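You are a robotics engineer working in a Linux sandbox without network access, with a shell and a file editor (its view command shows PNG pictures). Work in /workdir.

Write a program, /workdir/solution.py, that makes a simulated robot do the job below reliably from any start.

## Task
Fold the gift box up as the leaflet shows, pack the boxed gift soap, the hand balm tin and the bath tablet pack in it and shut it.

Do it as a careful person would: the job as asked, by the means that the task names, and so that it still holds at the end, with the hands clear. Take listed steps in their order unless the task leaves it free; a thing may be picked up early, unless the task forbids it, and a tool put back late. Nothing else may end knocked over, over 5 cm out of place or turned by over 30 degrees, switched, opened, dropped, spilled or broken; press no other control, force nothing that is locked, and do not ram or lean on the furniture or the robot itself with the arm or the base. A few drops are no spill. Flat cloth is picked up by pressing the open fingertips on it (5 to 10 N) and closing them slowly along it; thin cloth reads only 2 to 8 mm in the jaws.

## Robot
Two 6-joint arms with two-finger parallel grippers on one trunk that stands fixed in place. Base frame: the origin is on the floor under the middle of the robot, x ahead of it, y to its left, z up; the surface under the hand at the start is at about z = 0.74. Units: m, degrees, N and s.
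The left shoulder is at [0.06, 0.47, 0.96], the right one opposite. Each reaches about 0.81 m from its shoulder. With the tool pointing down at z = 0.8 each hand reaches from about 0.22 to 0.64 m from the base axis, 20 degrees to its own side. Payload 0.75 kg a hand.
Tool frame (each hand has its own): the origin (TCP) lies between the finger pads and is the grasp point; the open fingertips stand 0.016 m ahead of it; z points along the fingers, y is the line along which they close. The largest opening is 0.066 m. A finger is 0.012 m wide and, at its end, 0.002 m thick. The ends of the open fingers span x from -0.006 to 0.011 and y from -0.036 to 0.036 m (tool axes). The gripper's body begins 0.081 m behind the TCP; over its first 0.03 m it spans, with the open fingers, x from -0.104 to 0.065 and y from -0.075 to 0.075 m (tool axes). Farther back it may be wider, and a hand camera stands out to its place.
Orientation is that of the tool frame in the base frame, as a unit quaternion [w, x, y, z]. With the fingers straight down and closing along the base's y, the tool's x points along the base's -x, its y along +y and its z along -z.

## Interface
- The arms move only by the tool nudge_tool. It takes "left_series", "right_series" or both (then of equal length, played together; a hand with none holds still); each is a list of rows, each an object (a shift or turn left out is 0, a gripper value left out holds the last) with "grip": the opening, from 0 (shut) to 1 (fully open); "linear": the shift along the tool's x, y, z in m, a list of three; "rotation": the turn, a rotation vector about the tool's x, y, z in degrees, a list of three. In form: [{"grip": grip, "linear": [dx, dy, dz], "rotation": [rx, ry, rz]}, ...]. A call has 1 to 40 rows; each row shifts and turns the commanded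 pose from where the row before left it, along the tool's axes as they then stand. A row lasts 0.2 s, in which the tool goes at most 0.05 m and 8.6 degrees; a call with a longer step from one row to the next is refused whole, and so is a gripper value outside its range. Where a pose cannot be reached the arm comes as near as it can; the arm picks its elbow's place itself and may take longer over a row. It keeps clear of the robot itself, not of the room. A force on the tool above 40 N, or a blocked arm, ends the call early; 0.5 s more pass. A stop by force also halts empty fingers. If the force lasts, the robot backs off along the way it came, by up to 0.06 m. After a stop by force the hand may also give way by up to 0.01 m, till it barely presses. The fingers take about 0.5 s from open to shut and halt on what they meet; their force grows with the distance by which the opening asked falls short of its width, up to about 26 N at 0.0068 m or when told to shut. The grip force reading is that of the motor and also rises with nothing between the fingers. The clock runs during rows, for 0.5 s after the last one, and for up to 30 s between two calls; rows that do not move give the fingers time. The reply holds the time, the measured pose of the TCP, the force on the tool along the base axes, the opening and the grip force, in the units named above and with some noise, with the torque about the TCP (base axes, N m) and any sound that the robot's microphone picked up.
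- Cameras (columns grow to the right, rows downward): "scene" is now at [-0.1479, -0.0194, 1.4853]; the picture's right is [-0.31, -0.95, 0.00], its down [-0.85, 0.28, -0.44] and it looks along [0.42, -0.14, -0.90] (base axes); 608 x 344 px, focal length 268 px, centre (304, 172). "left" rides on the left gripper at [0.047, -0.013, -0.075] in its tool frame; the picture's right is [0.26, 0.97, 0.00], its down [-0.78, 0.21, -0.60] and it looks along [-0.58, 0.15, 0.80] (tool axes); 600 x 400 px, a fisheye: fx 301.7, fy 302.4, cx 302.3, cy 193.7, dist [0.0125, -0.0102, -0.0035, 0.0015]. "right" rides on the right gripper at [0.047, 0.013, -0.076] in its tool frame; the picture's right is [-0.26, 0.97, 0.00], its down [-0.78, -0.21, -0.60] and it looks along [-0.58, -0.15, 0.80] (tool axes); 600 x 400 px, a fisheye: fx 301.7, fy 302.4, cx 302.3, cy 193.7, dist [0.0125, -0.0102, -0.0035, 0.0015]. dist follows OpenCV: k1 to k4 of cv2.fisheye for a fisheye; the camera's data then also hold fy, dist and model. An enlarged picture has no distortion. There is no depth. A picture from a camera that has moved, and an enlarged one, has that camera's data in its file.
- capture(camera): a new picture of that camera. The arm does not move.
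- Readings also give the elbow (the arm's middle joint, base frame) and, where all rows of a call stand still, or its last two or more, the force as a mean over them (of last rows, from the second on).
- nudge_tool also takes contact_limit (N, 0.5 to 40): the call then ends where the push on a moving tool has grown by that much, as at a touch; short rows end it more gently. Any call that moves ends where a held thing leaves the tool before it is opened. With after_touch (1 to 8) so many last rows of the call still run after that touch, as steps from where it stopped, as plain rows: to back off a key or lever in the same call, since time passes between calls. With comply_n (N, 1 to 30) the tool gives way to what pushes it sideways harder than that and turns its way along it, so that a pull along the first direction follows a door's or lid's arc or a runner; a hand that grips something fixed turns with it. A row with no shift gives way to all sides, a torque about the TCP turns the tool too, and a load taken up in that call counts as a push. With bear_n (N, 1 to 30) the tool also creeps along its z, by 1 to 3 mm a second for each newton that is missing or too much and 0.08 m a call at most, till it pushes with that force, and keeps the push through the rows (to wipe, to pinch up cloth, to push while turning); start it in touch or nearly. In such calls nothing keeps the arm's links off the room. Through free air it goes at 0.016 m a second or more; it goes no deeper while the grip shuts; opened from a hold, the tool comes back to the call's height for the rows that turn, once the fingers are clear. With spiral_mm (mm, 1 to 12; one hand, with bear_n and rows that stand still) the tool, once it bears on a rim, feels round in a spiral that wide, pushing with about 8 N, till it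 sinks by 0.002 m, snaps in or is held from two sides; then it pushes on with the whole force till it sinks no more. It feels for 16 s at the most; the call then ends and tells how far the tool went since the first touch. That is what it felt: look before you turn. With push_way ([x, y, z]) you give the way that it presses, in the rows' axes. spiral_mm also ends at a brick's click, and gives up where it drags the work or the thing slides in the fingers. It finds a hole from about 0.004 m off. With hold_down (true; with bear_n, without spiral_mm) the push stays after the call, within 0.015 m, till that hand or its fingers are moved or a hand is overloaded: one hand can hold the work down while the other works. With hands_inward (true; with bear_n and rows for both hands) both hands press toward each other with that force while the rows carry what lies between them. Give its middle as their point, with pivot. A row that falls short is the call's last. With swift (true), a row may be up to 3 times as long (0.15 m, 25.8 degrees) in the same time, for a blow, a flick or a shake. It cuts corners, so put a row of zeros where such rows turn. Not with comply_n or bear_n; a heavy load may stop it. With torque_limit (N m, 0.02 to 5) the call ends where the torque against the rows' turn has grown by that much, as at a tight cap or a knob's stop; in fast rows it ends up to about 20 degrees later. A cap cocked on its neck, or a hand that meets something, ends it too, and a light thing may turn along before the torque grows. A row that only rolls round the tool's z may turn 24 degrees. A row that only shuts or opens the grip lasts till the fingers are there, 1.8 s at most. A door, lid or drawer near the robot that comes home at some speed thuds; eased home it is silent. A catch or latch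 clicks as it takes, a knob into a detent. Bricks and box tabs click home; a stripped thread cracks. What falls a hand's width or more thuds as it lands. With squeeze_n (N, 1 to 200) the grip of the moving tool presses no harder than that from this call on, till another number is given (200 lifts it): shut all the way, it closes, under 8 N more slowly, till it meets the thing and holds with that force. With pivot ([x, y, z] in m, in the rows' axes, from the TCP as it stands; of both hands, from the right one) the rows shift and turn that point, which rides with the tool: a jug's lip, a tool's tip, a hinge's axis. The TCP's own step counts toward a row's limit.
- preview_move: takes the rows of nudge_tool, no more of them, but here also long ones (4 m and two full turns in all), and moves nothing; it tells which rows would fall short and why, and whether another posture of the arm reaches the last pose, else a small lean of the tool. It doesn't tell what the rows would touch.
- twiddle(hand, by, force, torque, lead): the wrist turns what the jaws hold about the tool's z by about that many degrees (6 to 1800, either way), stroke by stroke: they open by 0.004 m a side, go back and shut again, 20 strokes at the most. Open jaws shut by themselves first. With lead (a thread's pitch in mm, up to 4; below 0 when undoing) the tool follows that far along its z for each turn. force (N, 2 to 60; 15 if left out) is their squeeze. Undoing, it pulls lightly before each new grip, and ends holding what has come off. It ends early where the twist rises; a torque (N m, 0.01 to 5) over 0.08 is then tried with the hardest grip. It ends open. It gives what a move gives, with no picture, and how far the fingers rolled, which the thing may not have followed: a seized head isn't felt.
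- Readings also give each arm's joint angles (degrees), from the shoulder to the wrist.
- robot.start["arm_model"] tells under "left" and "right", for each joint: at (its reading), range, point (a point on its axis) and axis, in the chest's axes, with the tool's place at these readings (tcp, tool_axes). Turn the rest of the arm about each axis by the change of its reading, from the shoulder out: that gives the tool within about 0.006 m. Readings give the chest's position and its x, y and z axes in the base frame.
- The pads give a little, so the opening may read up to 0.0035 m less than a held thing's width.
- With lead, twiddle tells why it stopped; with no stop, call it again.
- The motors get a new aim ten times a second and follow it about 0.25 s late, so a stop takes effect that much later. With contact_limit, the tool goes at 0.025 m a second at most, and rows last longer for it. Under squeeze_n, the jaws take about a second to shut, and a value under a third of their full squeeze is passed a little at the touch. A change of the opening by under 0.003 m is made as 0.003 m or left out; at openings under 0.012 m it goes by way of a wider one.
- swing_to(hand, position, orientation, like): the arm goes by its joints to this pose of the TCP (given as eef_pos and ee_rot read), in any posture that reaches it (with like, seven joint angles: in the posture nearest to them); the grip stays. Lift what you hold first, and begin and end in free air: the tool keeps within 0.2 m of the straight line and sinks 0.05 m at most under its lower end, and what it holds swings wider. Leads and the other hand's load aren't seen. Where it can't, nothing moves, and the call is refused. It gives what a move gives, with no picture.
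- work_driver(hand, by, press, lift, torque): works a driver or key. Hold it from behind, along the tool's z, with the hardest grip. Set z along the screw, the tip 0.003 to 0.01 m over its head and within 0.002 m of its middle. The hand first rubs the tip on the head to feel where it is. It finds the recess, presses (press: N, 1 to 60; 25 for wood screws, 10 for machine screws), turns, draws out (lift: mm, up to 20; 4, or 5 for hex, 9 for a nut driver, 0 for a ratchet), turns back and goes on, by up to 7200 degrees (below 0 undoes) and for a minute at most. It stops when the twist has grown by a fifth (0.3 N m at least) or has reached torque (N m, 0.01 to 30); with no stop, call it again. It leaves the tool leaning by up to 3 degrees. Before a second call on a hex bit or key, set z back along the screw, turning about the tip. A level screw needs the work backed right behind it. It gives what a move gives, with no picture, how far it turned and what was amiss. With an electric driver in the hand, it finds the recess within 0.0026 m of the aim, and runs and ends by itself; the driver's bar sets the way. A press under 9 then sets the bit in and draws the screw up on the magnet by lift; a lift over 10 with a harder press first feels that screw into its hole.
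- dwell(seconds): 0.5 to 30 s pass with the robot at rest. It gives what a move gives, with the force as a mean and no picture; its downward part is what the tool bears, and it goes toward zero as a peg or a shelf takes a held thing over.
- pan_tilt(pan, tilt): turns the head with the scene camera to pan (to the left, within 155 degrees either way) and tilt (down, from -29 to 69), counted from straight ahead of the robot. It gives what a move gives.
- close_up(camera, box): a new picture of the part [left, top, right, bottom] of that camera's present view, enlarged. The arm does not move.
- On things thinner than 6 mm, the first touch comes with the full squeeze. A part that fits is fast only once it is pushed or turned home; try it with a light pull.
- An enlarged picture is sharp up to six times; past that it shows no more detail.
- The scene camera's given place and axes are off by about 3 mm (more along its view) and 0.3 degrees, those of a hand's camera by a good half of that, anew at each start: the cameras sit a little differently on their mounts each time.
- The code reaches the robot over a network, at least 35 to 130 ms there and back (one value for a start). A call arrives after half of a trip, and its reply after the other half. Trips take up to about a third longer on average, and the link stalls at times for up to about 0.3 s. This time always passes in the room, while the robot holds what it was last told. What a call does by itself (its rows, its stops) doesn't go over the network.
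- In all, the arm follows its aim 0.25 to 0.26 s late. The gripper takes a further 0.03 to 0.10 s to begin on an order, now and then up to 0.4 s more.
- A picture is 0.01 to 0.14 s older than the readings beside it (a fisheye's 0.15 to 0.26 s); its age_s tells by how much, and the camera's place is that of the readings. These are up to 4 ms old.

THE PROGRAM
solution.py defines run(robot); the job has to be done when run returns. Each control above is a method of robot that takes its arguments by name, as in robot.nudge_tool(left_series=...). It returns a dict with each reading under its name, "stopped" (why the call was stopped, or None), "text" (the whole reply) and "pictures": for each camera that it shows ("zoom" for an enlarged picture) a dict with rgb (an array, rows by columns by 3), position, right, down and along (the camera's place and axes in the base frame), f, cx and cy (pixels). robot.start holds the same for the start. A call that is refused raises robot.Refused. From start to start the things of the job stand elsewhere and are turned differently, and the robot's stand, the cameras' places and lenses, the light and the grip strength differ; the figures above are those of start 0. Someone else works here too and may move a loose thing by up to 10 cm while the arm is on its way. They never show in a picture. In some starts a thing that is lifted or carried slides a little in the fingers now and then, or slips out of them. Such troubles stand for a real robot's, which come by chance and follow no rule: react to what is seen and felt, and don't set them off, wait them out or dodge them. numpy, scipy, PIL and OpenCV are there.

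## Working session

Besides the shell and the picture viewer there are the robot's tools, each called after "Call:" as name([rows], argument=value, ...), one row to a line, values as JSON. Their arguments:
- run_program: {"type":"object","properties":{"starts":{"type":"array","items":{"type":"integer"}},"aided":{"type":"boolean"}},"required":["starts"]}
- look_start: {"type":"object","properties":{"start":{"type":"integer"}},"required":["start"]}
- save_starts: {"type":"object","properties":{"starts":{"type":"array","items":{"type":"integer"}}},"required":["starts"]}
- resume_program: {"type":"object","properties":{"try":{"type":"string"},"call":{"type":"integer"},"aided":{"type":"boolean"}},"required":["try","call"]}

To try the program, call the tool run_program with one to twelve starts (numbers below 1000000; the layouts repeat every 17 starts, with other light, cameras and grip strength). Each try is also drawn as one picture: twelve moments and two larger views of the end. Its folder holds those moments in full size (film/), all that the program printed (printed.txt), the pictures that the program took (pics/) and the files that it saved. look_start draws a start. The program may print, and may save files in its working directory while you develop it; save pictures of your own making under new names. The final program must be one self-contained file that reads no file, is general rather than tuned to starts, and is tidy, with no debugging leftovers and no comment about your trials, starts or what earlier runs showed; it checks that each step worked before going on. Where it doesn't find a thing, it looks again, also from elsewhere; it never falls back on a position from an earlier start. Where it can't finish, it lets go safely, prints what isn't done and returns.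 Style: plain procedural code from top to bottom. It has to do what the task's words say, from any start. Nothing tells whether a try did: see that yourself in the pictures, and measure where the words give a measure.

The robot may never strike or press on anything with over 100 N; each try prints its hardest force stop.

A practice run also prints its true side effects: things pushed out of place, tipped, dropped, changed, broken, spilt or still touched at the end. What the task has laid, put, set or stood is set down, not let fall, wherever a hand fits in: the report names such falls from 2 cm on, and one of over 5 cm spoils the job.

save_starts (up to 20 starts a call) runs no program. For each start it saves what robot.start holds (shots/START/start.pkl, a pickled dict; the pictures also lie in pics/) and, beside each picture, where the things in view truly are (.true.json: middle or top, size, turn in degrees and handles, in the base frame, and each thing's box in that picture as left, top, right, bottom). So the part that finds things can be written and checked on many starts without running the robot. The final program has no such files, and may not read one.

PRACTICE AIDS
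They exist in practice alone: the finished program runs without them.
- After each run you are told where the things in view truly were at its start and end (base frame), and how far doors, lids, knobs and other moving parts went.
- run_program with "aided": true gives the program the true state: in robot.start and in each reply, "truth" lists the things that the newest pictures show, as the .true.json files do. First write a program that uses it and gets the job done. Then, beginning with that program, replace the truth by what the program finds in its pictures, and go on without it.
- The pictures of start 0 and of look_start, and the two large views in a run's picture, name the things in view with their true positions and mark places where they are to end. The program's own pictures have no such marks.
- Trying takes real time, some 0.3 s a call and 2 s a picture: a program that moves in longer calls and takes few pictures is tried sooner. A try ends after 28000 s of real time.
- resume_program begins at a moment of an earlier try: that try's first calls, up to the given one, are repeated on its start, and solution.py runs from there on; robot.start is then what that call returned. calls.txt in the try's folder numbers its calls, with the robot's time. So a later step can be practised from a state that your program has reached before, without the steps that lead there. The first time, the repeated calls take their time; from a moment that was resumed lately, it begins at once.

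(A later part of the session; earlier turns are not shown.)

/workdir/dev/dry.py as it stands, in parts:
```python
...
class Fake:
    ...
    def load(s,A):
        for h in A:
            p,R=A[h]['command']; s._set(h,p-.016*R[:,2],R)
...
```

```bash
cd /workdir && cat dev/folds.py && cat dev/dbg.py && cat dev/e7.py
```

```text
# ---------------------------------------------------------------- folding
OPENING, TIP_EDGE = 66.0, (-1.5, 10.3)    # mm: the jaws' widest gap, and a fingertip's two corners along the tool's x
OWN = {'left': 1.0, 'right': -1.0}        # each hand's own side along y
OTHER = {'left': 'right', 'right': 'left'}
NO_PUSH = np.zeros(3)


def cos_sin(degrees):
    return np.cos(np.radians(degrees)), np.sin(np.radians(degrees))


def attitude(lean_x, lean_y, roll):
    return posture(lean_x, lean_y, roll)


def placed(point, axes, opening, push=NO_PUSH, finger=NO_PUSH, corner=NO_PUSH):
    """The pose, from box-frame terms, that puts the fingertips at a point: between them, or with the pad of the
    finger that lies toward `finger`; with the tip's middle, or with its corner that lies toward `corner`."""
    across = np.sign(axes[:, 1] @ finger) * (opening / 2 + 0.5)
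    along = np.mean(TIP_EDGE) + np.sign(axes[:, 0] @ corner) * np.ptp(TIP_EDGE) / 2
    spin = rz(BOX['yaw'])
    return pose(at(*(point - across * axes[:, 1] - along * axes[:, 0])), spin @ axes, opening / OPENING, spin @ push)


def reach(robot, hand, target, clear=0.075):
    """Come to a pose from above, by way of this height over the table."""
    tip, axes = goal(hand)[:2]
    if tip[2] < TABLE + clear - 0.005:
        move(robot, hand, (np.r_[tip[:2], TABLE + clear], axes))
    over = np.r_[target[0][:2], max(TABLE + clear, target[0][2])]
    move(robot, hand, (over, target[1], target[2]), target, step=0.04)


def hold(robot, hand, x, y, lean=30, force=20, opening=OPENING):
    """Press the card to the table with both fingertips."""
    axes = attitude(0, lean * OWN[hand], 90 * OWN[hand])
    down = OWN[hand] * EY
    reach(robot, hand, placed(np.array([x, y, 12]), axes, opening, corner=down))
    move(robot, hand, *(placed(np.array([x, y, 2]), axes, opening, -EZ * f, corner=down) for f in (0, force)), step=0.006)


def brace(hand, force):
    """Poses in which the holding hand takes up this sideways force (box frame) as well."""
    tip, axes, grip, push = goal(hand)
    return route(hand, [(tip, axes, grip, rz(BOX['yaw']) @ force + EZ * push[2])])


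def let_go(robot, hand, height=0.075):
    tip, axes = goal(hand)[:2]
    move(robot, hand, (tip, axes), (np.r_[tip[:2], max(tip[2], TABLE + height)], axes))


def raise_flap(robot, hand, hinge, out, along, length, lean=8, flip=1, nip=8.5, upright=32):
    """Catch a flat panel's edge with one corner of a fingertip, lift it a little by friction and roll the other
    corner under it. Returns the pose, for any angle of the panel, in which that finger carries it."""
    def axes(tilt, twist):
        z = -unit(out * np.tan(np.radians(lean)) + along * np.tan(np.radians(tilt)) + EZ)
        y = unit(np.cross(along, z)) * flip
        return turn(np.cross(along, out), twist) @ np.c_[np.cross(y, z), y, z]

    def catch(gap, height, push=NO_PUSH, tilt=-3, twist=14):
        height += np.ptp(TIP_EDGE) * max(0, cos_sin(tilt)[1])
        return placed(hinge + out * (length + gap) + EZ * height, axes(tilt, twist), OPENING, push, out, -along)

    def carry(angle, nip=0.0, bend=4.0, depth=6.0):
        c, s = cos_sin(angle)
        radial, normal = c * out + s * EZ, c * EZ - s * out
        point = hinge + 1.5 * EZ + length * radial - 1.5 * normal
        point -= depth * (EZ if angle < 90 else radial)
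        return placed(point + 10 * along, axes(np.interp(angle, [20, 70], [32, upright]), 0), OPENING, bend * normal - nip * radial, out, along)

    reach(robot, hand, catch(8, 12))
    move(robot, hand, catch(8, -1), catch(8, -1, -2 * EZ), step=0.005)
    table = in_box(where(hand)[0])[2] - in_box(catch(8, 0)[0])[2]
    push = -nip * out - EZ
    play(robot, **{hand: route(hand, [catch(0, table - 1), catch(0, table - 1, push)], 0.003),
                   OTHER[hand]: brace(OTHER[hand], 0.4 * nip * out)})
    say('nipped %.1f'%table, hand)
    lifted = [catch(-0.5, table, push, tilt, twist) for tilt, twist in ((12, 14), (34, 14), (34, 0))]
    move(robot, hand, *lifted, step=0.003)
    say('rolled', hand)
    return carry


def fold_flap(robot, hand, hinge, out, along, length, angle, force, **how):
    carry = raise_flap(robot, hand, hinge, out, along, length, **how)
    way = [carry(a, max(0, 8 - a / 9), 3, 6 + a / 45) for a in np.arange(20, angle - 19, 10)]
    play(robot, **{hand: route(hand, way, 0.01), OTHER[hand]: brace(OTHER[hand], NO_PUSH)})
    follow_truth()
    move(robot, hand, carry(angle, 0, force, 9), step=0.008)
    say('bent', hand)
    c, s = cos_sin(angle)
    for _ in range(3):
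        note(robot.dwell(seconds=3))
        force = insist(robot, hand, rz(BOX['yaw']) @ (c * EZ - s * out), 16)
        say('insisted %.1f' % force, hand)
    move(robot, hand, *(carry(a, 0, 0, 9) for a in np.arange(angle - 15, 64, -15)), step=0.015)
    let_go(robot, hand)
    say('free', hand)


def drag(robot, hand, x, y, yaw):
    """Slide the box to this place under the hand that holds it."""
    tip, axes, grip, _ = goal(hand)
    start_tip, start_axes = where(hand)
    middle = at(0, 0, 0)
    spin = rz(yaw - BOX['yaw'])
    end = np.array([x, y, TABLE]) + spin @ (tip - middle)
    pull = unit(end - tip) * 6 - EZ * 12
    move(robot, hand, (tip, axes, grip, pull), (end, spin @ axes, grip, pull), step=0.015)
    log('drag force', insist(robot, hand, unit(end - tip), 14, 0.003))
    move(robot, hand, (end, spin @ axes, grip, -EZ * 20))
    now_tip, now_axes = where(hand)
    turned = rotvec(now_axes @ start_axes.T)[2]
    middle = now_tip + rz(turned) @ (middle - start_tip)
    BOX.update(x=middle[0], y=middle[1], yaw=BOX['yaw'] + turned)


def fold_ear(robot, hand, s, e, angle=150, seconds=5):
    """Take an ear between the loosely open jaws and swing it inward about its hinge."""
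    def ways(a):
        c, n = cos_sin(a)
        return np.array([-s * n, e * c, 0]), np.array([-s * c, -e * n, 0])

    def fork(a, opening, force=0.0, height=None, back=1.5):
        radial, normal = ways(a)
        height = height or np.interp(a, [45, 110], [13, 32])
        z = -unit(EZ - normal * np.tan(np.radians(8)))
        x = unit(np.cross(np.cross(z, ways(max(a, 2))[0]), z)) * s
        point = np.array([s * 88, e * 78.2, height]) + 45 * radial - back * normal
        return placed(point, np.c_[x, np.cross(z, x), z], opening, force * normal, finger=-normal)

    start = GAUGE['ear'][s]
    reach(robot, hand, fork(start, 48, back=25))
    move(robot, hand, fork(start, 24), *(fork(a, np.interp(a, [-30, -5], [24, 13]), 0.7) for a in np.linspace(start, angle, 30)[1:]))
    say('ear bent', hand)
    note(robot.dwell(seconds=seconds))
    move(robot, hand, *(fork(a, 18) for a in np.arange(angle - 10, 90, -5)), fork(85, 36, back=18),
         fork(85, 36, height=72, back=18))
    say('ear free', hand)


def square_side(robot, hand, s):
    """Push a side wall upright, till its ears stand on the floor."""
    def outer(x, z, force=0.0):
        return placed(np.array([s * x, 30, z]), attitude(6 * s, 0, -90), 40, -s * force * EX, finger=s * EX)

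    reach(robot, hand, outer(108, 42))
    move(robot, hand, outer(87, 42, 2), step=0.008)
    say('square', hand)
    move(robot, hand, outer(106, 42), outer(106, 75))
    say('squared', hand)


def fold_front(robot, hand, x=-20):
    """Raise the front wall, roll the inner wall over the ears and squeeze it home."""
    carry = raise_flap(robot, hand, np.array([x - 10, -81.6, 0]), -EY, EX, 113.4, flip=-1, nip=5, upright=0)
    way = [carry(a, max(0, 4 - a / 12), 1.5, 6 + a / 8) for a in np.arange(12, 97, 6)]
    play(robot, **{hand: route(hand, way, 0.012), OTHER[hand]: brace(OTHER[hand], NO_PUSH)})
    say('wall up', hand)
    move(robot, hand, *(carry(a, 0, 0, 18) for a in (90, 75, 60, 45)))
    say('wall free', hand)
    let_go(robot, hand, 0.13)


def roll_inner(robot, hand, x=-45):
    def inner(y, z, lean, opening, push=NO_PUSH):
        return placed(np.array([x, y, z]), attitude(0, -lean, 0), opening, push, finger=EY)

    def rolled(a):
        c, s = cos_sin(a)
        y, z = -75 + 34 * c - 2 * s, 54 + 34 * s + 2 * c
        lean = np.interp(a, [-70, -15], [0, 25])
        return inner(y, z, lean, 50 if a > 0 else (y + 84.5) / cos_sin(lean)[0], 4 * np.array([0, s, -c]))

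    swing(robot, hand, *inner(-182, 140, 25, 50)[:2])
    move(robot, hand, inner(-182, 80, 25, 50), inner(-170, 58, 25, 50), inner(-140, 58, 25, 50))
    move(robot, hand, inner(-115, 78, 25, 50), inner(-85, 88, 25, 50, 2 * EY), step=0.012)
    say('pushed', hand)
    for stop in (45, 0, -45, -80):
        move(robot, hand, *(rolled(a) for a in np.arange(stop + 30, stop - 1, -7.5)), step=0.008)
        say('rolled %d' % stop, hand)
    snap(robot)
    move(robot, hand, inner(-78, 18, 0, 0), inner(-78, 18, 0, 0))
    say('squeezed', hand)
    note(robot.dwell(seconds=1))
    move(robot, hand, inner(-63, 18, 0, 30), inner(-63, 18, 0, 30), inner(-63, 80, 0, 30))
    say('front free', hand)


import pickle, base64, os
np.set_printoptions(precision=1, suppress=True, linewidth=220)
DRY=bool(os.environ.get('DRY'))
ANG = {}; CAM={}; GAUGE={}; OUT=[]; DATA=[]
SHORT = {'left side':'L','right side':'R','left front ear':'lf','right front ear':'rf','left back ear':'lb','right back ear':'rb','front wall':'F','wall top':'T','inner wall':'I','back wall':'B','lid':'D','lid flap':'P','left lid wing':'lw','right lid wing':'rw'}
def truth():
    out=[]
    for t in LAST.get('truth',[]):
        n=t['name'][9:]
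        if n in SHORT and 'now' in t:
            if abs(t['now']-ANG.get(n,0))>=.9: out.append('%s=%.0f'%(SHORT[n],t['now'])); ANG[n]=t['now']
        if t['name']=='gift box':
            b=(t['centre'],t['yaw'],t['tilt'])
            if b!=ANG.get('box'): out.append('box=%.0f,%.0f,%.0f y%.0f t%.0f'%(*np.array(b[0])*1000-[0,0,740],b[1],b[2])); ANG['box']=b
    return ' '.join(out)
B=at; inB=in_box
def tool(a,b,c): return posture(a,b,c,BOX['yaw'])
def F(x,y,z): return rz(BOX['yaw'])@np.array([x,y,z],float)
def log(*a):
    OUT.append(' '.join(str(x) for x in a)); open('out.txt','w').write('\n'.join(OUT)+'\n')
def iv(v): return '(%s)'%','.join('%.0f'%(x+0) for x in np.round(v)+0)
def say(tag,*hands):
    s='%s t=%.1f '%(tag,LAST['time_s'])
    for h in hands:
        s+='%s%s e%s f%s o%.0f '%(h[0],iv(inB(where(h)[0])),iv(rz(-BOX['yaw'])@(where(h)[0]-goal(h)[0])*1000),iv(rz(-BOX['yaw'])@LAST[h+'_contact_force']),LAST[h+'_opening']*1000)
    log(s+truth())
def snap(robot,x=0,y=0,z=30,size=130):
    if 'scene' not in CAM: CAM['scene']=robot.capture(camera='scene')['pictures']['scene']
    c=CAM['scene']; d=B(x,y,z)-c['position']; k=c['f']/(d@c['along'])
    u,v=c['cx']+k*d@c['right'],c['cy']+k*d@c['down']; w=size/1000*k
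    robot.close_up(camera='scene',box=[int(u-w*1.5),int(v-w*.85),int(u+w*1.5),int(v+w*.85)])
KEEP=['ARM','BOX','MOUNT','CAM','ANG','GAUGE','WORLD']
def save_state():
    if 'scene' in CAM: CAM['scene']={a:b for a,b in CAM['scene'].items() if a not in('rgb','light','green','warm')}
    pickle.dump((LAST['time_s'],{k:globals()[k] for k in KEEP if k in globals()}),open('states.pkl','ab'))
def load_state(robot):
    for k,v in pickle.loads(base64.b64decode(STATE)).items(): globals()[k].update(v)
    for h in HANDS: ARM[h].setdefault('goal',pose(*forward(h,ARM[h]['aim']+ARM[h]['offset']),1.0))
    if 'left_eef_pos' in robot.start and not DRY: note(robot.start)
    elif not DRY: note(robot.dwell(seconds=.5))
    else: robot.load(ARM); note(robot.dwell(seconds=.5))
_note=note
STD=('time_s','left_','right_','chest','head pan','left joints allow','right joints allow','stops so far')
def note(reply):
    extra=[l for l in reply['text'].split('\n') if l and not l.startswith(STD)]
    if extra: log('  !! '+' | '.join(extra)[:400])
    _note(reply)
    if not DRY: save_state()
    return reply
def ang(k):
    if DRY: return -35
    for t in LAST.get('truth',[]):
        if SHORT.get(t['name'][9:])==k: return t['now']
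    return ANG.get({v:n for n,v in SHORT.items()}[k],0)
def true_box():
    for t in LAST.get('truth',[]):
        if t['name']=='gift box': return np.array([t['centre'][0],t['centre'][1],t['yaw']])
def follow_truth():
    t=true_box()
    if t is None: return
    if 'd' not in GAUGE: GAUGE['d']=np.array([BOX['x'],BOX['y'],BOX['yaw']])-t
    BOX['x'],BOX['y'],BOX['yaw']=t+GAUGE['d']
def run(robot):
    load_state(robot); follow_truth()
    swing(robot,'right',B(0,-15,80),tool(0,-25,-90))
    hold(robot,'right',-30,-30,opening=50); say('hold','right')
    drag(robot,'right',.352,.05,0); say('drag','right'); follow_truth()
    swing(robot,'left',B(110,35,80),tool(8,0,-90))
    fold_flap(robot,'left',np.array([86.5,45,0]),EX,EY,52.8,158,9,flip=-1,nip=12)
    drag(robot,'right',.395,.045,0); say('drag','right'); follow_truth()
    let_go(robot,'right',.01); hold(robot,'right',40,-58,opening=36)
    fold_flap(robot,'left',np.array([-86.5,55,0]),-EX,-EY,52.8,158,9,flip=1,upright=3)
    follow_truth(); let_go(robot,'right'); GAUGE['ear']={1:ang('rb'),-1:ang('lb')}
    swing(robot,'left',B(0,100,80),tool(0,25,90))
    swing(robot,'right',B(-90,-120,80),tool(-7,0,-90))
    hold(robot,'left',0,100,30)
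    fold_ear(robot,'right',-1,-1); follow_truth()
    drag(robot,'left',.345,.038,0); say('drag','left'); follow_truth()
    swing(robot,'right',B(90,-120,80),tool(7,0,90))
    fold_ear(robot,'right',1,-1); follow_truth()
    let_go(robot,'left')
    swing(robot,'right',B(0,-115,80),tool(0,-30,-90))
    hold(robot,'right',0,-115,30)
    swing(robot,'left',B(90,120,80),tool(7,0,-90))
    fold_ear(robot,'left',1,1); follow_truth(); square_side(robot,'left',1)
    drag(robot,'right',.385,.04,0); say('drag','right'); follow_truth()
    swing(robot,'left',B(-90,120,80),tool(-7,0,90))
    fold_ear(robot,'left',-1,1); follow_truth(); square_side(robot,'left',-1)
    let_go(robot,'right')
    swing(robot,'right',B(0,-170,80),tool(0,-8,180))
    swing(robot,'left',B(20,10,80),tool(0,25,90))
    hold(robot,'left',30,15,25,20,40); follow_truth(); say('ready','left')
    fold_front(robot,'right',-45)
    roll_inner(robot,'right',-45)
    snap(robot)
```

```bash
cd /workdir && cat dev/kin.py dev/model.py dev/vision.py dev/setup.py dev/dry.py dev/show.py; ./mk e8 037 270.7
```

```text
import cv2
import numpy as np
from scipy.spatial.transform import Rotation

# ---------------------------------------------------------------- kinematics
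HANDS = ('left', 'right')
MIRROR = {'left': -1.0, 'right': 1.0}
UPPER_ARM, FOREARM, WRIST_TO_TCP, TCP_TO_TIP = np.hypot(0.3, 0.05955), 0.3, 0.2, 0.016
ELBOW_SET = np.degrees(np.arctan2(0.05955, 0.3))
LOW = np.array([-175., -104., 2., -175., 10., -175.])
HIGH = np.array([175., 70., 178., 175., 126., 175.])
FLANGE = np.array([[0., 0., 1.], [0., 1., 0.], [-1., 0., 0.]])
EX, EY, EZ = np.eye(3)


def unit(v):
    v = np.asarray(v, float)
    return v / np.linalg.norm(v)


def turn(axis, degrees):
    x, y, z = unit(axis)
    k = np.array([[0, -z, y], [z, 0, -x], [-y, x, 0]])
    a = np.radians(degrees)
    return np.eye(3) + np.sin(a) * k + (1 - np.cos(a)) * k @ k


def rx(degrees):
    c, s = np.cos(np.radians(degrees)), np.sin(np.radians(degrees))
    return np.array([[1, 0, 0], [0, c, -s], [0, s, c]])


def ry(degrees):
    c, s = np.cos(np.radians(degrees)), np.sin(np.radians(degrees))
    return np.array([[c, 0, s], [0, 1, 0], [-s, 0, c]])


def rz(degrees):
    c, s = np.cos(np.radians(degrees)), np.sin(np.radians(degrees))
    return np.array([[c, -s, 0], [s, c, 0], [0, 0, 1]])


def shoulder(hand):
    return np.array([0.06, -0.47 * MIRROR[hand], 0.96])


def links(hand, q):
    """Elbow, wrist, fingertip and tool axes for six joint angles."""
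    m = MIRROR[hand]
    base = rz(m * q[0])
    elbow = shoulder(hand) + UPPER_ARM * base @ ry(q[1] + ELBOW_SET)[:, 2]
    fore = base @ ry(q[1] + q[2] - 90)
    wrist = elbow + FOREARM * fore[:, 0]
    axes = fore @ rx(m * q[3]) @ ry(q[4]) @ rx(m * q[5]) @ FLANGE
    return elbow, wrist, wrist + (WRIST_TO_TCP + TCP_TO_TIP) * axes[:, 2], axes


def forward(hand, q):
    return links(hand, q)[2:]


def inverse(hand, tip, axes):
    """Joint angles (elbow up, wrist bent down) for a fingertip pose, or None beyond the arm's length."""
    m = MIRROR[hand]
    d = tip - (WRIST_TO_TCP + TCP_TO_TIP) * axes[:, 2] - shoulder(hand)
    span = np.linalg.norm(d)
    if not 0.08 < span < UPPER_ARM + FOREARM:
        return None
    azimuth = np.degrees(np.arctan2(d[1], d[0]))
    slope = np.degrees(np.arcsin(d[2] / span))
    at_shoulder = np.degrees(np.arccos((UPPER_ARM ** 2 + span ** 2 - FOREARM ** 2) / (2 * UPPER_ARM * span)))
    at_wrist = np.degrees(np.arccos((FOREARM ** 2 + span ** 2 - UPPER_ARM ** 2) / (2 * FOREARM * span)))
    q1 = 90 - slope - at_shoulder - ELBOW_SET
    pitch = at_wrist - slope
    w = (rz(azimuth) @ ry(pitch)).T @ axes @ FLANGE.T
    q4 = np.degrees(np.arccos(np.clip(w[0, 0], -1, 1)))
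    q3 = np.degrees(np.arctan2(w[1, 0], -w[2, 0]))
    q5 = np.degrees(np.arctan2(w[0, 1], w[0, 2]))
    return np.array([m * azimuth, q1, pitch + 90 - q1, m * q3, q4, m * q5])


def to_quat(axes):
    x, y, z, w = Rotation.from_matrix(axes).as_quat()
    return [float(w), float(x), float(y), float(z)]


def from_quat(q):
    return Rotation.from_quat([q[1], q[2], q[3], q[0]]).as_matrix()


def rotvec(axes):
    return np.degrees(Rotation.from_matrix(axes).as_rotvec())


def from_rotvec(degrees):
    return Rotation.from_rotvec(np.radians(degrees)).as_matrix()


def read_joints(hand, reply):
    axes = from_quat(reply[hand + '_ee_rot'])
    return inverse(hand, np.array(reply[hand + '_eef_pos']) + TCP_TO_TIP * axes[:, 2], axes)


# ---------------------------------------------------------------- the blank
# Box frame: origin under the middle of the floor, x to the right side, y to the lid. Sizes in mm, on the flat blank.
CARD = 3.0


def mirrored(points):
    return [(-x, y) for x, y in reversed(points)]


def both_halves(points):
    return points + mirrored(points)


def blank_panels():
    """name: (parent, hinge point, hinge axis, outline); a positive turn about the axis folds the panel up."""
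    panels = {
        'floor': (None, (0, 0), (1, 0), both_halves([(86.5, -81.6), (86.5, 81.6)])),
        'front': ('floor', (0, -81.6), (-1, 0), both_halves([(87.5, -134.6), (87.5, -81.6)])),
        'top': ('front', (0, -134.6), (-1, 0), both_halves([(84, -141.3), (84, -134.6)])),
        'inner': ('top', (0, -141.3), (-1, 0), both_halves([(29, -192), (32, -195), (63, -195), (66, -192),
                                                            (81, -192), (84, -141.3)])),
        'back': ('floor', (0, 81.6), (1, 0), both_halves([(86.5, 81.6), (86.5, 134.5)])),
        'lid': ('back', (0, 134.5), (1, 0), both_halves([(82.3, 134.5), (82.3, 288)])),
        'flap': ('lid', (0, 288), (1, 0), both_halves([(77.5, 288), (65.7, 333)]))}
    side = [(86.5, -78.5), (139.3, -78.5), (139.3, 78.5), (86.5, 78.5)]
    ear = [(90, 78.5), (137.6, 78.5), (137.6, 118), (128, 138.3), (90, 138.3)]
    wing = [(82.3, 141.5), (92, 143.5), (101.5, 149), (110, 158), (118.5, 172), (126.7, 190.5), (126.7, 264),
            (82.3, 281)]
    for name, s, flip in (('right', 1, list), ('left', -1, mirrored)):
        panels[name] = ('floor', (86.5 * s, 0), (0, -s), flip(side))
        panels[name + ' back ear'] = (name, (0, 78.2), (1, 0), flip(ear))
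        panels[name + ' front ear'] = (name, (0, -78.2), (-1, 0), flip([(x, -y) for x, y in reversed(ear)]))
        panels[name + ' wing'] = ('lid', (82.1 * s, 0), (0, -s), flip(wing))
    return panels


PANELS = blank_panels()
BOX = {'x': 0.0, 'y': 0.0, 'yaw': 0.0, **{name: 0.0 for name in PANELS if name != 'floor'}}


def panel_frames(box):
    """name: (turn, shift) that take flat blank coordinates (mm, z from the card's middle) to the base frame (m)."""
    frames = {'floor': (rz(box['yaw']) / 1000, np.array([box['x'], box['y'], TABLE + CARD / 2000]))}
    for name, (parent, point, axis, _) in PANELS.items():
        if parent:
            spin, shift = frames[parent]
            fold = rx(axis[0] * box[name]) if axis[0] else ry(axis[1] * box[name])
            point = np.array([*point, 0.0])
            frames[name] = (spin @ fold, shift + spin @ (point - fold @ point))
    return frames


def at(x, y, z):
    """A point given in mm in the box frame, in the base frame."""
    return np.array([BOX['x'], BOX['y'], TABLE]) + rz(BOX['yaw']) @ np.array([x, y, z]) / 1000


def in_box(point):
    return rz(-BOX['yaw']) @ (point - at(0, 0, 0)) * 1000


def blank_mask(scale, yaw, size):
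    """The flat blank seen from above, in a square picture around the floor's middle."""
    mask = np.zeros((size, size), np.uint8)
    for _, _, _, outline in PANELS.values():
        points = np.array(outline) @ rz(yaw)[:2, :2].T / 1000 * scale + (size - 1) / 2
        cv2.fillPoly(mask, [np.round(points * 16).astype(np.int32)], 1, shift=4)
    return mask


def blank_rim():
    """Points along the flat blank's outer edge, with their outward directions."""
    mask = cv2.morphologyEx(blank_mask(1000, 0, 801), cv2.MORPH_CLOSE, np.ones((7, 7), np.uint8))
    points, outward = [], []
    for _, _, _, outline in PANELS.values():
        for a, b in zip(np.array(outline, float), np.roll(np.array(outline, float), -1, 0)):
            count = int(np.linalg.norm(b - a) / 6)
            normal = unit([(b - a)[1], -(b - a)[0]])
            for k in range(count):
                point = a + (b - a) * (k + 0.5) / count
                if not any(mask[tuple(np.round(point + normal * d + 400).astype(int)[::-1])] for d in (3, 8)):
                    points.append([*point, CARD / 2])
                    outward.append([*normal, 0])
    return np.array(points), np.array(outward)


# ---------------------------------------------------------------- cameras
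MOUNT = {camera: np.zeros(6) for camera in HANDS + ('scene',)}    # mm and degrees, in the camera's own axes


def make_view(picture, camera):
    u, _, vt = np.linalg.svd(np.c_[picture['right'], picture['down'], picture['along']])
    rgb = cv2.GaussianBlur(picture['rgb'].astype(np.float32), (0, 0), 0.8) + 4
    log = np.log(rgb)
    return dict(picture, camera=camera, axes=u @ vt, q=ARM[camera]['q'] if camera in HANDS else None,
                light=log.mean(2), green=log[..., 1] - 0.6 * log[..., 0] - 0.4 * log[..., 2],
                warm=log[..., 0] - log[..., 2])


def look(robot, camera):
    if camera in HANDS:
        note(robot.dwell(seconds=0.5))
    return make_view(robot.capture(camera=camera)['pictures'][camera], camera)


def camera_pose(view, offset=None, mount=None):
    """Where the camera truly was."""
    camera, place, axes = view['camera'], view['position'], view['axes']
    mount = MOUNT[camera] if mount is None else mount
    place, axes = place + axes @ mount[:3] / 1000, axes @ rx(mount[3]) @ ry(mount[4]) @ rz(mount[5])
    if camera in HANDS:
        read_tip, read_axes = forward(camera, view['q'])
        tip, true_axes = forward(camera, view['q'] + (ARM[camera]['offset'] if offset is None else offset))
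        error = true_axes @ read_axes.T
        place, axes = tip + error @ (place - read_tip), error @ axes
    return place, axes


def project(view, points, pose=None):
    place, axes = pose or camera_pose(view)
    d = (points - place) @ axes
    if view.get('model') == 'fisheye':
        r = np.hypot(d[..., 0], d[..., 1]) + 1e-9
        t = np.arctan2(r, d[..., 2])
        scale = t * np.polyval([*view['dist'][::-1], 1], np.minimum(t, 1.4) ** 2) / r
    else:
        scale = 1 / np.maximum(d[..., 2], 1e-3)
    return np.stack([view['cx'] - 0.5 + view['f'] * d[..., 0] * scale,
                     view['cy'] - 0.5 + view.get('fy', view['f']) * d[..., 1] * scale], -1)


def sample(image, pixels):
    pixels = np.clip(pixels, -10, 5000).astype(np.float32)
    return cv2.remap(image, pixels[..., 0], pixels[..., 1], cv2.INTER_LINEAR, borderValue=float('nan'))


def zoom(robot, view, points, margin=6):
    """An enlarged scene picture that holds these points."""
    pixels = project(view, np.array(points))
    height, width = view['light'].shape
    low = np.clip(pixels.min(0) - margin, 0, [width - 20, height - 20])
    high = np.clip(pixels.max(0) + margin, low + 20, [width, height])
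    reply = robot.close_up(camera='scene', box=[int(v) for v in (*low, *high)])
    return make_view(reply['pictures']['zoom'], 'scene')


GRID = 0.002
GRID_X, GRID_Y = np.meshgrid(np.arange(-0.1, 0.95, GRID), np.arange(-0.75, 0.95, GRID))


def from_above(view, height):
    """The view's light, green and warm maps laid on a level plane."""
    pixels = project(view, np.dstack([GRID_X, GRID_Y, np.full_like(GRID_X, height)]))
    return [sample(view[name], pixels) for name in ('light', 'green', 'warm')]


def table_colour(light, green):
    """The table's typical lightness and greenness."""
    near = (GRID_X > 0.25) & (GRID_X < 0.6) & (np.abs(GRID_Y) < 0.5) & (light > np.log(45))
    table = near & (green > np.percentile(green[near], 25) + 0.06)
    return np.median(light[table]), np.median(green[table])


def find_blank(view):
    """Match the blank's outline, card within and table around; returns how well it fits (0 to 1)."""
    light, green, _ = from_above(view, TABLE + CARD / 1000)
    table_light, table_green = table_colour(light, green)
    seen = light > table_light - 0.8
    card = np.where(seen, np.clip((table_green - 0.09 - green) / 0.04, -1, 1), 0).astype(np.float32)[::2, ::2]
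    best = (-1,)
    for yaw in range(-180, 180, 3):
        mask = blank_mask(0.5 / GRID, yaw, 181)
        kernel = np.ones((9, 9), np.uint8)
        inner, outer = mask - cv2.erode(mask, kernel), cv2.dilate(mask, kernel) - mask
        pattern = (0.3 * mask / mask.sum() + 0.2 * inner / inner.sum() - 0.5 * outer / outer.sum()).astype(np.float32)
        _, score, _, (i, j) = cv2.minMaxLoc(cv2.matchTemplate(card, pattern, cv2.TM_CCORR))
        best = max(best, (score, GRID_X[0, 2 * (i + 90)], GRID_Y[2 * (j + 90), 0], yaw))
    BOX.update(x=best[1], y=best[2], yaw=float(best[3]))
    return best[0]


# ---------------------------------------------------------------- calibration on the flat blank
RIM, RIM_OUT = blank_rim()
OFFSET_SPREAD = np.array([1.0, 1.0, 1.2, 2.5, 2.5, 3.0])
MOUNT_SPREAD = {'left': np.repeat([1.5, 0.2], 3), 'right': np.repeat([1.5, 0.2], 3),
                'scene': np.array([3, 3, 6, 0.3, 0.3, 0.3])}


def rim_points(x, y, yaw, points):
    return points @ rz(yaw).T / 1000 + [x, y, TABLE + CARD / 2000]


def match_rim(view, place, reach):
    """For each rim point, the nearest card-to-table edge across it: (indices, pixels, directions)."""
    pose = camera_pose(view)
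    pixels, ahead, beside = (project(view, rim_points(*place, RIM + d), pose)
                             for d in (0, RIM_OUT, np.cross(RIM_OUT, EZ)))
    along = (beside - pixels) / (np.linalg.norm(beside - pixels, axis=1, keepdims=True) + 1e-9)
    across = along[:, ::-1] * [1, -1]
    across *= np.sign(np.sum(across * (ahead - pixels), 1, keepdims=True))
    steps = np.arange(-reach - 4, reach + 4.1, 0.5)
    ray = pixels[:, None] + across[:, None] * steps[:, None]
    light, green = sample(view['light'], ray), sample(view['green'], ray)
    with np.errstate(invalid='ignore'):
        rise = green[:, 16:] - green[:, :-16]
        good = (rise > 0.07) & (light[:, :-16] > np.log(60)) & (light[:, 16:] > np.log(35))
        good &= light[:, :-16] > light[:, 16:] - 0.05
    drop = np.exp(light[:, 6:-10]) - np.exp(light[:, 10:-6])
    score = np.where(good, rise if reach > 6 else drop, 0)
    peak = np.clip(score.argmax(1), 1, score.shape[1] - 2)
    rows = np.arange(len(peak))
    before, top, after = (score[rows, peak + d] for d in (-1, 0, 1))
    fine = np.clip((after - before) / np.maximum(2 * (2 * top - before - after), 1e-6), -0.5, 0.5)
    found = np.flatnonzero((top > 0) & (before > 0) & (after > 0))
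    return found, (pixels + across * (steps[8:-8][peak] + 0.5 * fine)[:, None])[found], across[found]


def least_misfit(misfit, start, spread, centre, softness):
    """Robust Gauss-Newton fit of values that are known beforehand to within their spread of the centre."""
    x = np.array(start, float)
    for _ in range(3):
        r = misfit(x)
        slope = np.stack([(misfit(x + 1e-3 * spread * e) - r) / 1e-3 for e in np.eye(len(x))], 1)
        for _ in range(3):
            weight = 1 / (softness ** 2 + r ** 2)
            normal = slope.T @ (slope * weight[:, None]) + np.eye(len(x))
            step = np.linalg.solve(normal, -slope.T @ (weight * r) - (x - centre) / spread)
            x, r = x + step * spread, r + slope @ step
    return x, r, np.sqrt(np.diag(np.linalg.inv(normal))) * spread


def calibrate(views, reaches):
    """Fit the blank's place, the joints' zero errors and the cameras' seats to the views; returns matches per view."""
    cameras = list(MOUNT)

    def unpack(x):
        return x[:3], {c: x[3 + 6 * i:9 + 6 * i] for i, c in enumerate(cameras)}, {'left': x[21:27], 'right': x[27:]}

    def misfit(x):
        place, mounts, offsets = unpack(x)
        parts = []
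        for view, (found, pixels, across) in zip(views, matches):
            pose = camera_pose(view, offsets.get(view['camera']), mounts[view['camera']])
            parts.append(np.sum((project(view, rim_points(*place, RIM[found]), pose) - pixels) * across, 1))
        return np.concatenate(parts)

    spread = np.concatenate([[0.05, 0.05, 10], *(MOUNT_SPREAD[c] for c in cameras), OFFSET_SPREAD, OFFSET_SPREAD])
    for reach in reaches:
        place = [BOX['x'], BOX['y'], BOX['yaw']]
        matches = [match_rim(view, place, view.pop('reach', 4) if reach == 0 else reach) for view in views]
        x = np.concatenate([place, *MOUNT.values(), *(ARM[hand]['offset'] for hand in HANDS)])
        x, r, _ = least_misfit(misfit, x, spread, np.r_[place, np.zeros(30)], max(2.0, reach / 3))
        place, mounts, offsets = unpack(x)
        BOX.update(x=place[0], y=place[1], yaw=place[2])
        MOUNT.update(mounts)
        for hand in HANDS:
            ARM[hand]['offset'] = offsets[hand]
    ends = np.cumsum([len(found) for found, _, _ in matches])[:-1]
    return [int(np.sum(np.abs(part) < 1.5)) for part in np.split(r, ends)], np.split(r, ends)


# ---------------------------------------------------------------- getting ready
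def posture(lean_x, lean_y, roll, yaw=0.0):
    """Tool axes: the wrist leans toward +x and +y by these degrees; at roll 0 the jaws close along y."""
    z = -unit([np.tan(np.radians(lean_x)), np.tan(np.radians(lean_y)), 1])
    y = unit(np.cross(z, rz(roll) @ -EX))
    return rz(yaw) @ np.c_[np.cross(y, z), y, z]


PARK = {hand: (np.array([0.29, -0.45 * MIRROR[hand], 0.98]), posture(0, 0, 0)) for hand in HANDS}


def survey(robot):
    for hand in HANDS:
        swing(robot, hand, *PARK[hand])
    note(robot.pan_tilt(pan=8, tilt=52))
    scene = look(robot, 'scene')
    if find_blank(scene) < 0.4:
        raise Trouble('the flat gift box is not in sight')
    views = [zoom(robot, scene, rim_points(BOX['x'], BOX['y'], BOX['yaw'], RIM))]
    calibrate(views, [25, 12, 5, 3])
    y = BOX['y']
    stations = {'left': [(0.33, y + 0.15, 0.92, -10, 25, -100), (0.34, y - 0.02, 0.90, 0, 25, 0),
                         (0.35, y - 0.02, 0.92, 0, 0, 80), (0.33, y + 0.08, 0.87, 10, 10, -50)],
                'right': [(0.33, min(y - 0.12, 0.06), 0.92, -15, -30, 100), (0.33, min(y - 0.1, 0.03), 0.92, -10, -20, 10),
                          (0.33, min(y - 0.1, -0.02), 0.90, 0, -5, 60), (0.34, min(y - 0.04, 0.09), 0.88, -20, -35, 45)]}
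    for hand in HANDS:
        for *tip, lean_x, lean_y, roll in stations[hand]:
            swing(robot, hand, np.array(tip), posture(lean_x, lean_y, roll))
            views.append(look(robot, hand))
        swing(robot, hand, *PARK[hand])
    return scene, views, calibrate(views, [40, 25, 12, 5, 3, 3])
"""Runs solution.py against a stand-in that only integrates the rows (catches reach errors, typos and near misses)."""
import runpy,pickle,numpy as np,sys,os
from scipy.spatial import cKDTree
os.environ['DRY']='1'
g={'__name__':'dry'}; exec(compile(open('solution.py').read(),'solution.py','exec'),g); os.chdir('tmp')
st=pickle.load(open('../shots/0/start.pkl','rb'))
def boxpts(x,y,z,d=8):
    P=np.stack(np.meshgrid(*[np.linspace(a,b,max(2,int((b-a)/d)+1)) for a,b in (x,y,z)],indexing='ij'),-1)
    m=np.ones(P.shape[:3],bool); m[1:-1,1:-1,1:-1]=False
    return P[m]
BODY=np.vstack([boxpts((-30,32),(-75,75),(-127,-90)),boxpts((30,65),(-28,28),(-108,-85)),boxpts((-115,-55),(-23,23),(-155,-105)),boxpts((-60,-20),(-23,23),(-160,-127)),boxpts((-32,32),(-32,32),(-235,-127))])
def cloud(h):
    tip,R,grip,_=g['goal'](h); o=grip*33
    f=np.vstack([boxpts((-1.5-.27*d,10.3+.27*d),(o,o+min(27,2+.36*d)),(-d,-d),6) for d in range(0,86,5)])
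    f=np.vstack([f,f*[1,-1,1]])
    el,wr=g['links'](h,g['inverse'](h,tip,R))[:2]
    fore=np.vstack([wr+(el-wr)*t+.03*np.vstack([np.eye(3),-np.eye(3)]) for t in np.linspace(0,1,15)])
    return tip+f@R.T/1000,np.vstack([tip+BODY@R.T/1000,fore])
W={}; TAG=['start']
AT={}
def worst(k,v,p=None):
    if v<W.get((TAG[0],k),1e9): W[TAG[0],k]=v; AT[k]='' if p is None else g['iv'](g['in_box'](p))
def check():
    if not all('goal' in g['ARM'][h] for h in g['HANDS']): return
    C={h:cloud(h) for h in g['HANDS']}
    a,b=(np.vstack(C[h]) for h in g['HANDS'])
    d=cKDTree(a).query(b)[0]; worst('hands',d.min()*1000-15,b[d.argmin()])
    for h in C:
        body=C[h][1]; P=np.vstack(C[h])
        worst(h+' table',(body[:,2].min()-.74)*1000-15)
        d=np.hypot(np.maximum(P[:,0]-.16,0),np.maximum(P[:,2]-.84,0)); worst(h+' platform',d.min()*1000-25,P[d.argmin()])
        q=(body-g['at'](0,0,0))@g['rz'](g['BOX']['yaw'])*1000; m=(abs(q[:,0])<100)&(abs(q[:,1])<90)
        if m.any(): worst(h+' rim',q[m,2].min()-62,body[m][q[m,2].argmin()])
_rows=g['rows_to']
def rows_to(h,*a): check(); return _rows(h,*a)
g['rows_to']=rows_to
def say(tag,*h):
    bad={k[1]:str(round(v))+AT[k[1]] for k,v in W.items() if v<0}
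    if bad: print('  NEAR before',tag,bad)
    W.clear()
g['say']=say
class Fake:
    class Refused(Exception): pass
    def __init__(s): s.start=st; s.r=dict(st); s.n=0; s.pics=0
    def _set(s,h,p,R):
        if g['inverse'](h,p+.016*R[:,2],R) is None: print('command out of reach',h,p)
        s.__dict__['c'+h]=(p,R)
    def _ret(s,dt):
        for h in g['HANDS']:
            if 'aim' in g['ARM'][h]:
                t,R=g['forward'](h,g['ARM'][h]['aim']); s.r[h+'_eef_pos']=(t-.016*R[:,2]).tolist(); s.r[h+'_ee_rot']=g['to_quat'](R)
        s.r['time_s']+=dt; s.n+=1; return dict(s.r)
    def load(s,A):
        for h in A:
            p,R=A[h]['command']; s._set(h,p-.016*R[:,2],R)
    def swing_to(s,hand,position,orientation,like=None):
        s._set(hand,np.array(position),g['from_quat'](orientation)); check(); return s._ret(1.6)
    def nudge_tool(s,**k):
        for h in ('left','right'):
            rows=k.get(h+'_series')
            if rows:
                n=len(rows); assert n<=40
                for w in rows:
                    p,R=s.__dict__['c'+h]
                    assert np.linalg.norm(w.get('linear',0))<=.05 and np.linalg.norm(w.get('rotation',0))<=8.6 and 0<=w['grip']<=1
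                    s._set(h,p+R@w.get('linear',[0,0,0]),R@g['from_rotvec'](w.get('rotation',[0,0,0])))
                    if 'grip' in w: s.r[h+'_opening']=w['grip']*.066
        return s._ret(.2*n+.6)
    def capture(s,camera): s.pics+=1; return s._ret(.1)
    def close_up(s,camera,box): s.pics+=1; r=s._ret(.1); r['pictures']={'zoom':st['pictures']['scene']}; return r
    def pan_tilt(s,**k): return s._ret(1)
    def dwell(s,seconds): return s._ret(seconds)
f=Fake()
try: g['run'](f)
except Exception as e:
    import traceback; print(' < '.join('%s:%d'%(t.name,t.lineno) for t in traceback.extract_tb(e.__traceback__)[::-1]),repr(e)); print('DRY FAILED')
else: say('end'); print('dry ok: calls',f.n,'pictures',f.pics,'time',round(f.r['time_s']))
import sys,glob,cv2,numpy as np,os
d=sys.argv[1] if len(sys.argv)>1 and sys.argv[1].startswith('runs') else sorted(glob.glob('runs/*'),key=os.path.getmtime)[-1]
print(d)
if os.path.exists(d+'/out.txt'): print(open(d+'/out.txt').read())
fs=[f for f in sorted(glob.glob(d+'/pics/*.png')) if not os.path.basename(f).startswith('000') and 'scene' not in f]
sl=[a for a in sys.argv[1:] if ':' in a]
if sl: fs=eval('fs['+sl[0]+']')
if os.path.exists("tmp/a.png"): os.remove("tmp/a.png")
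if fs:
    w=600 if len(fs)<=6 else 456
    ims=[]
    for f in fs:
        im=cv2.imread(f); im=cv2.resize(im,(w,int(im.shape[0]*w/im.shape[1])),interpolation=cv2.INTER_AREA)
        im=np.clip(255*(im/255.)**.75,0,255).astype('u1')
        cv2.putText(im,os.path.basename(f)[:-4],(3,14),0,.5,(0,255,255),1); ims.append(im)
    H=max(i.shape[0] for i in ims); ims=[np.pad(i,((0,H-i.shape[0]),(0,0),(0,0))) for i in ims]
    n=min(len(ims),3 if len(fs)<=9 else 4)
    while len(ims)%n: ims.append(ims[0]*0)
    cv2.imwrite('tmp/a.png',np.vstack([np.hstack(ims[i:i+n]) for i in range(0,len(ims),n)]))
resume 037_start9 call ['134'] 270.7
  NEAR before low {'hands': '-3(-11,8,124)'}
  NEAR before squeeze 24 gf 0 {'hands': '-3(-11,4,115)'}
  NEAR before squeeze 16 gf 0 {'hands': '-3(-11,-8,105)'}
  NEAR before squeeze 0 gf 0 {'hands': '-3(-11,-8,105)'}
  NEAR before free {'hands': '-3(-11,1,128)'}
dry ok: calls 8 pictures 1 time 9
```

Call:
resume_program(try="037_start9", call=134, aided=true)

```text
start 9: the program ran to its end; ended at 281 s after 7 calls; force stops 0; side effects: gift is still touched; picture: runs/038_start9/film.png
truly, at the start (base frame, m): gift box middle [0.376, 0.08, 0.741], turned 3.0 degrees; boxed gift soap middle [0.308, -0.243, 0.751], turned 0.0 degrees; gift box inside top [0.376, 0.082, 0.743], turned 3.0 degrees; hand balm tin middle [0.596, -0.162, 0.75], turned -147.0 degrees; bath tablet pack middle [0.437, -0.194, 0.75], turned 147.0 degrees; gift box inner wall middle [0.386, -0.087, 0.741], turned to -0.0 degrees (shut 90.0, open 0.0); gift box left side middle [0.263, 0.073, 0.741], turned to -0.0 degrees (shut 90.0, open 0.0); gift box left front ear middle [0.27, -0.034, 0.741], turned to -0.0 degrees (shut 90.0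, open 0.0); gift box wall top middle [0.384, -0.058, 0.741], turned to -0.0 degrees (shut 90.0, open 0.0); gift box left back ear middle [0.257, 0.181, 0.741], turned to 0.0 degrees (shut 90.0, open 0.0); gift box front wall middle [0.383, -0.028, 0.741], turned to -0.0 degrees (shut 90.0, open 0.0); gift box back wall middle [0.37, 0.188, 0.741], turned to -0.0 degrees (shut 90.0, open 0.0); gift box right front ear middle [0.495, -0.021, 0.741], turned to -0.0 degrees (shut 90.0, open 0.0); gift box right side middle [0.489, 0.087, 0.741], turned to -0.0 degrees (shut 90.0, open 0.0); gift box left lid wing middle [0.262, 0.288, 0.741], turned to 0.0 degrees (shut 90.0, open 0.0); gift box right back ear middle [0.483, 0.194, 0.741], turned to 0.0 degrees (shut 90.0, open 0.0)
truly, at the end (base frame, m): gift box middle [0.391, 0.043, 0.741], turned 1.0 degrees; boxed gift soap middle [0.308, -0.243, 0.751], turned 0.0 degrees; gift box inside top [0.391, 0.044, 0.743], turned 1.0 degrees; hand balm tin middle [0.596, -0.162, 0.75], turned -147.0 degrees; bath tablet pack middle [0.437, -0.194, 0.75], turned 147.0 degrees; gift box wall top middle [0.393, -0.036, 0.796], turned to 69.5 degrees (shut 90.0, open 0.0); gift box right side middle [0.478, 0.045, 0.768], turned to 90.0 degrees (shut 90.0, open 0.0); gift box right back ear middle [0.447, 0.125, 0.768], turned to 84.4 degrees (shut 90.0, open 0.0); gift box inner wall middle [0.393, -0.032, 0.771], turned to 108.9 degrees (shut 90.0, open 0.0); gift box front wall middle [0.393, -0.039, 0.768], turned to 89.8 degrees (shut 90.0, open 0.0); gift box back wall middle [0.389, 0.151, 0.742], turned to 0.0 degrees (shut 90.0, open 0.0); gift box left back ear middle [0.333, 0.121, 0.767], turned to 86.5 degrees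 (shut 90.0, open 0.0); gift box right front ear middle [0.45, -0.034, 0.768], turned to 89.6 degrees (shut 90.0, open 0.0); gift box left side middle [0.306, 0.041, 0.768], turned to 91.4 degrees (shut 90.0, open 0.0); gift box lid middle [0.387, 0.254, 0.742], turned to -0.1 degrees (shut 90.0, open 0.0); gift box right lid wing middle [0.489, 0.259, 0.742], turned to 0.0 degrees (shut 90.0, open 0.0)
truly, parts that move: gift box inner wall turns from 90 (shut) to 0 (open) degrees: -0 at the start, -0 to 109.5 on the way, 108.9 at the end; gift box left side turns from 90 (shut) to 0 (open) degrees: -0 at the start, -0 to 92 on the way, 91.4 at the end; gift box left front ear turns from 90 (shut) to 0 (open) degrees: -0 at the start, -0 to 90.1 on the way, 89.6 at the end; gift box wall top turns from 90 (shut) to 0 (open) degrees: -0 at the start, -0 to 97 on the way, 69.5 at the end; gift box left back ear turns from 90 (shut) to 0 (open) degrees: 0 at the start, -35.4 to 148.4 on the way, 86.5 at the end; gift box front wall turns from 90 (shut) to 0 (open) degrees: -0 at the start, -0 to 90.5 on the way, 89.8 at the end; gift box back wall turns from 90 (shut) to 0 (open) degrees: -0 at the start, -0.8 to 0.1 on the way, 0 at the end; gift box right front ear turns from 90 (shut) to 0 (open) degrees: -0 at the start, -0 to 90.1 on the way, 89.6 at the end
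```

```bash
cd /workdir && python3 dev/show.py
```

```text
runs/038_start9
low t=272.8 r(-35,-68,10) e(6,-1,4) f(-5,-12,5) o33 I=56 F=89 T=97 R=90
squeeze 24 gf 8 t=274.3 r(-36,-71,8) e(5,0,2) f(7,10,0) o26 I=63
squeeze 16 gf 16 t=275.4 r(-36,-74,8) e(4,1,2) f(6,10,0) o20 I=85 T=82
squeeze 0 gf 15 t=276.4 r(-36,-80,8) e(4,3,2) f(7,11,-1) o9 F=90 I=110 T=71
dwell gf 18 t=279.0 r(-36,-80,8) e(4,3,2) f(6,10,0) o8 
free t=280.6 r(-39,-75,71) e(1,-1,-4) f(2,1,-4) o34 T=70
```

View /workdir/runs/038_start9/film.png

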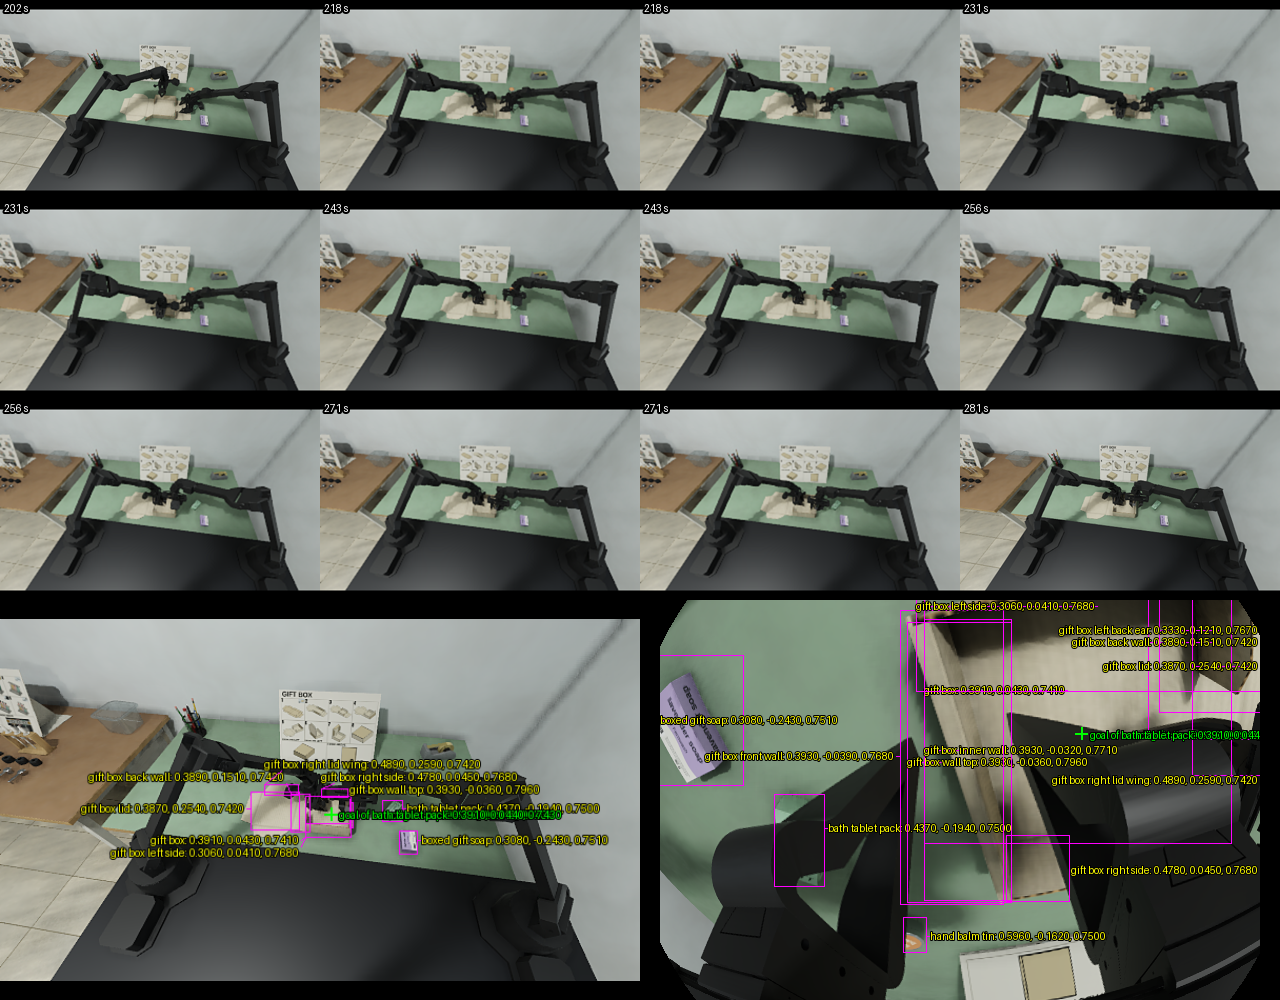

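```bash
cd /workdir && cat runs/038_start9/calls.txt | tail -12; ls runs/038_start9 runs/038_start9/pics; cat runs/038_start9/printed.txt | head; python3 - <<'P'
import pickle
st=pickle.load(open('shots/0/start.pkl','rb'))
print(st['text'])
P
```

```text
130 262.7 s nudge_tool
131 264.6 s nudge_tool
132 266.5 s nudge_tool
133 268.9 s nudge_tool
134 270.7 s nudge_tool
135 272.8 s nudge_tool
136 274.3 s nudge_tool
137 275.4 s nudge_tool
138 276.4 s nudge_tool
139 279.0 s dwell
140 280.6 s nudge_tool
141 280.7 s close_up
runs/038_start9:
calls.txt
film
film.png
out.txt
pics
printed.txt
solution.py
states.pkl

runs/038_start9/pics:
178_zoom.json
178_zoom.png
time_s: 0.0
left_eef_pos: [0.3425, 0.0845, 0.9742]
left_ee_rot: [-0.006, 0.002, 1.0, 0.009]
left_contact_force: [1.3, -0.4, -0.1]
left_ft_torque: [-0.01, -0.03, -0.05]
left_opening: 0.0659
left_grasp_force: 0.0
left_joint angles: [53.8, 25.7, 0.0, 70.1, -0.1, 85.5, 53.5]
left_elbow: [0.1689, 0.322, 1.2039]
right_eef_pos: [0.3568, -0.2175, 1.0537]
right_ee_rot: [-0.007, -0.001, 1.0, -0.006]
right_contact_force: [-0.6, -0.2, -0.3]
right_ft_torque: [-0.06, -0.03, 0.01]
right_opening: 0.0659
right_grasp_force: 0.0
right_joint angles: [40.4, 6.6, 0.0, 83.0, 0.0, 91.6, 40.3]
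right_elbow: [0.1309, -0.409, 1.2511]
chest position: [0.0, 0.0002, 0.9601]
chest axes: [[1.0, -0.0002, 0.0], [0.0002, 1.0, 0.0], [0.0, 0.0, 1.0]]
head pan, tilt: [-18.3, 63.8]
```

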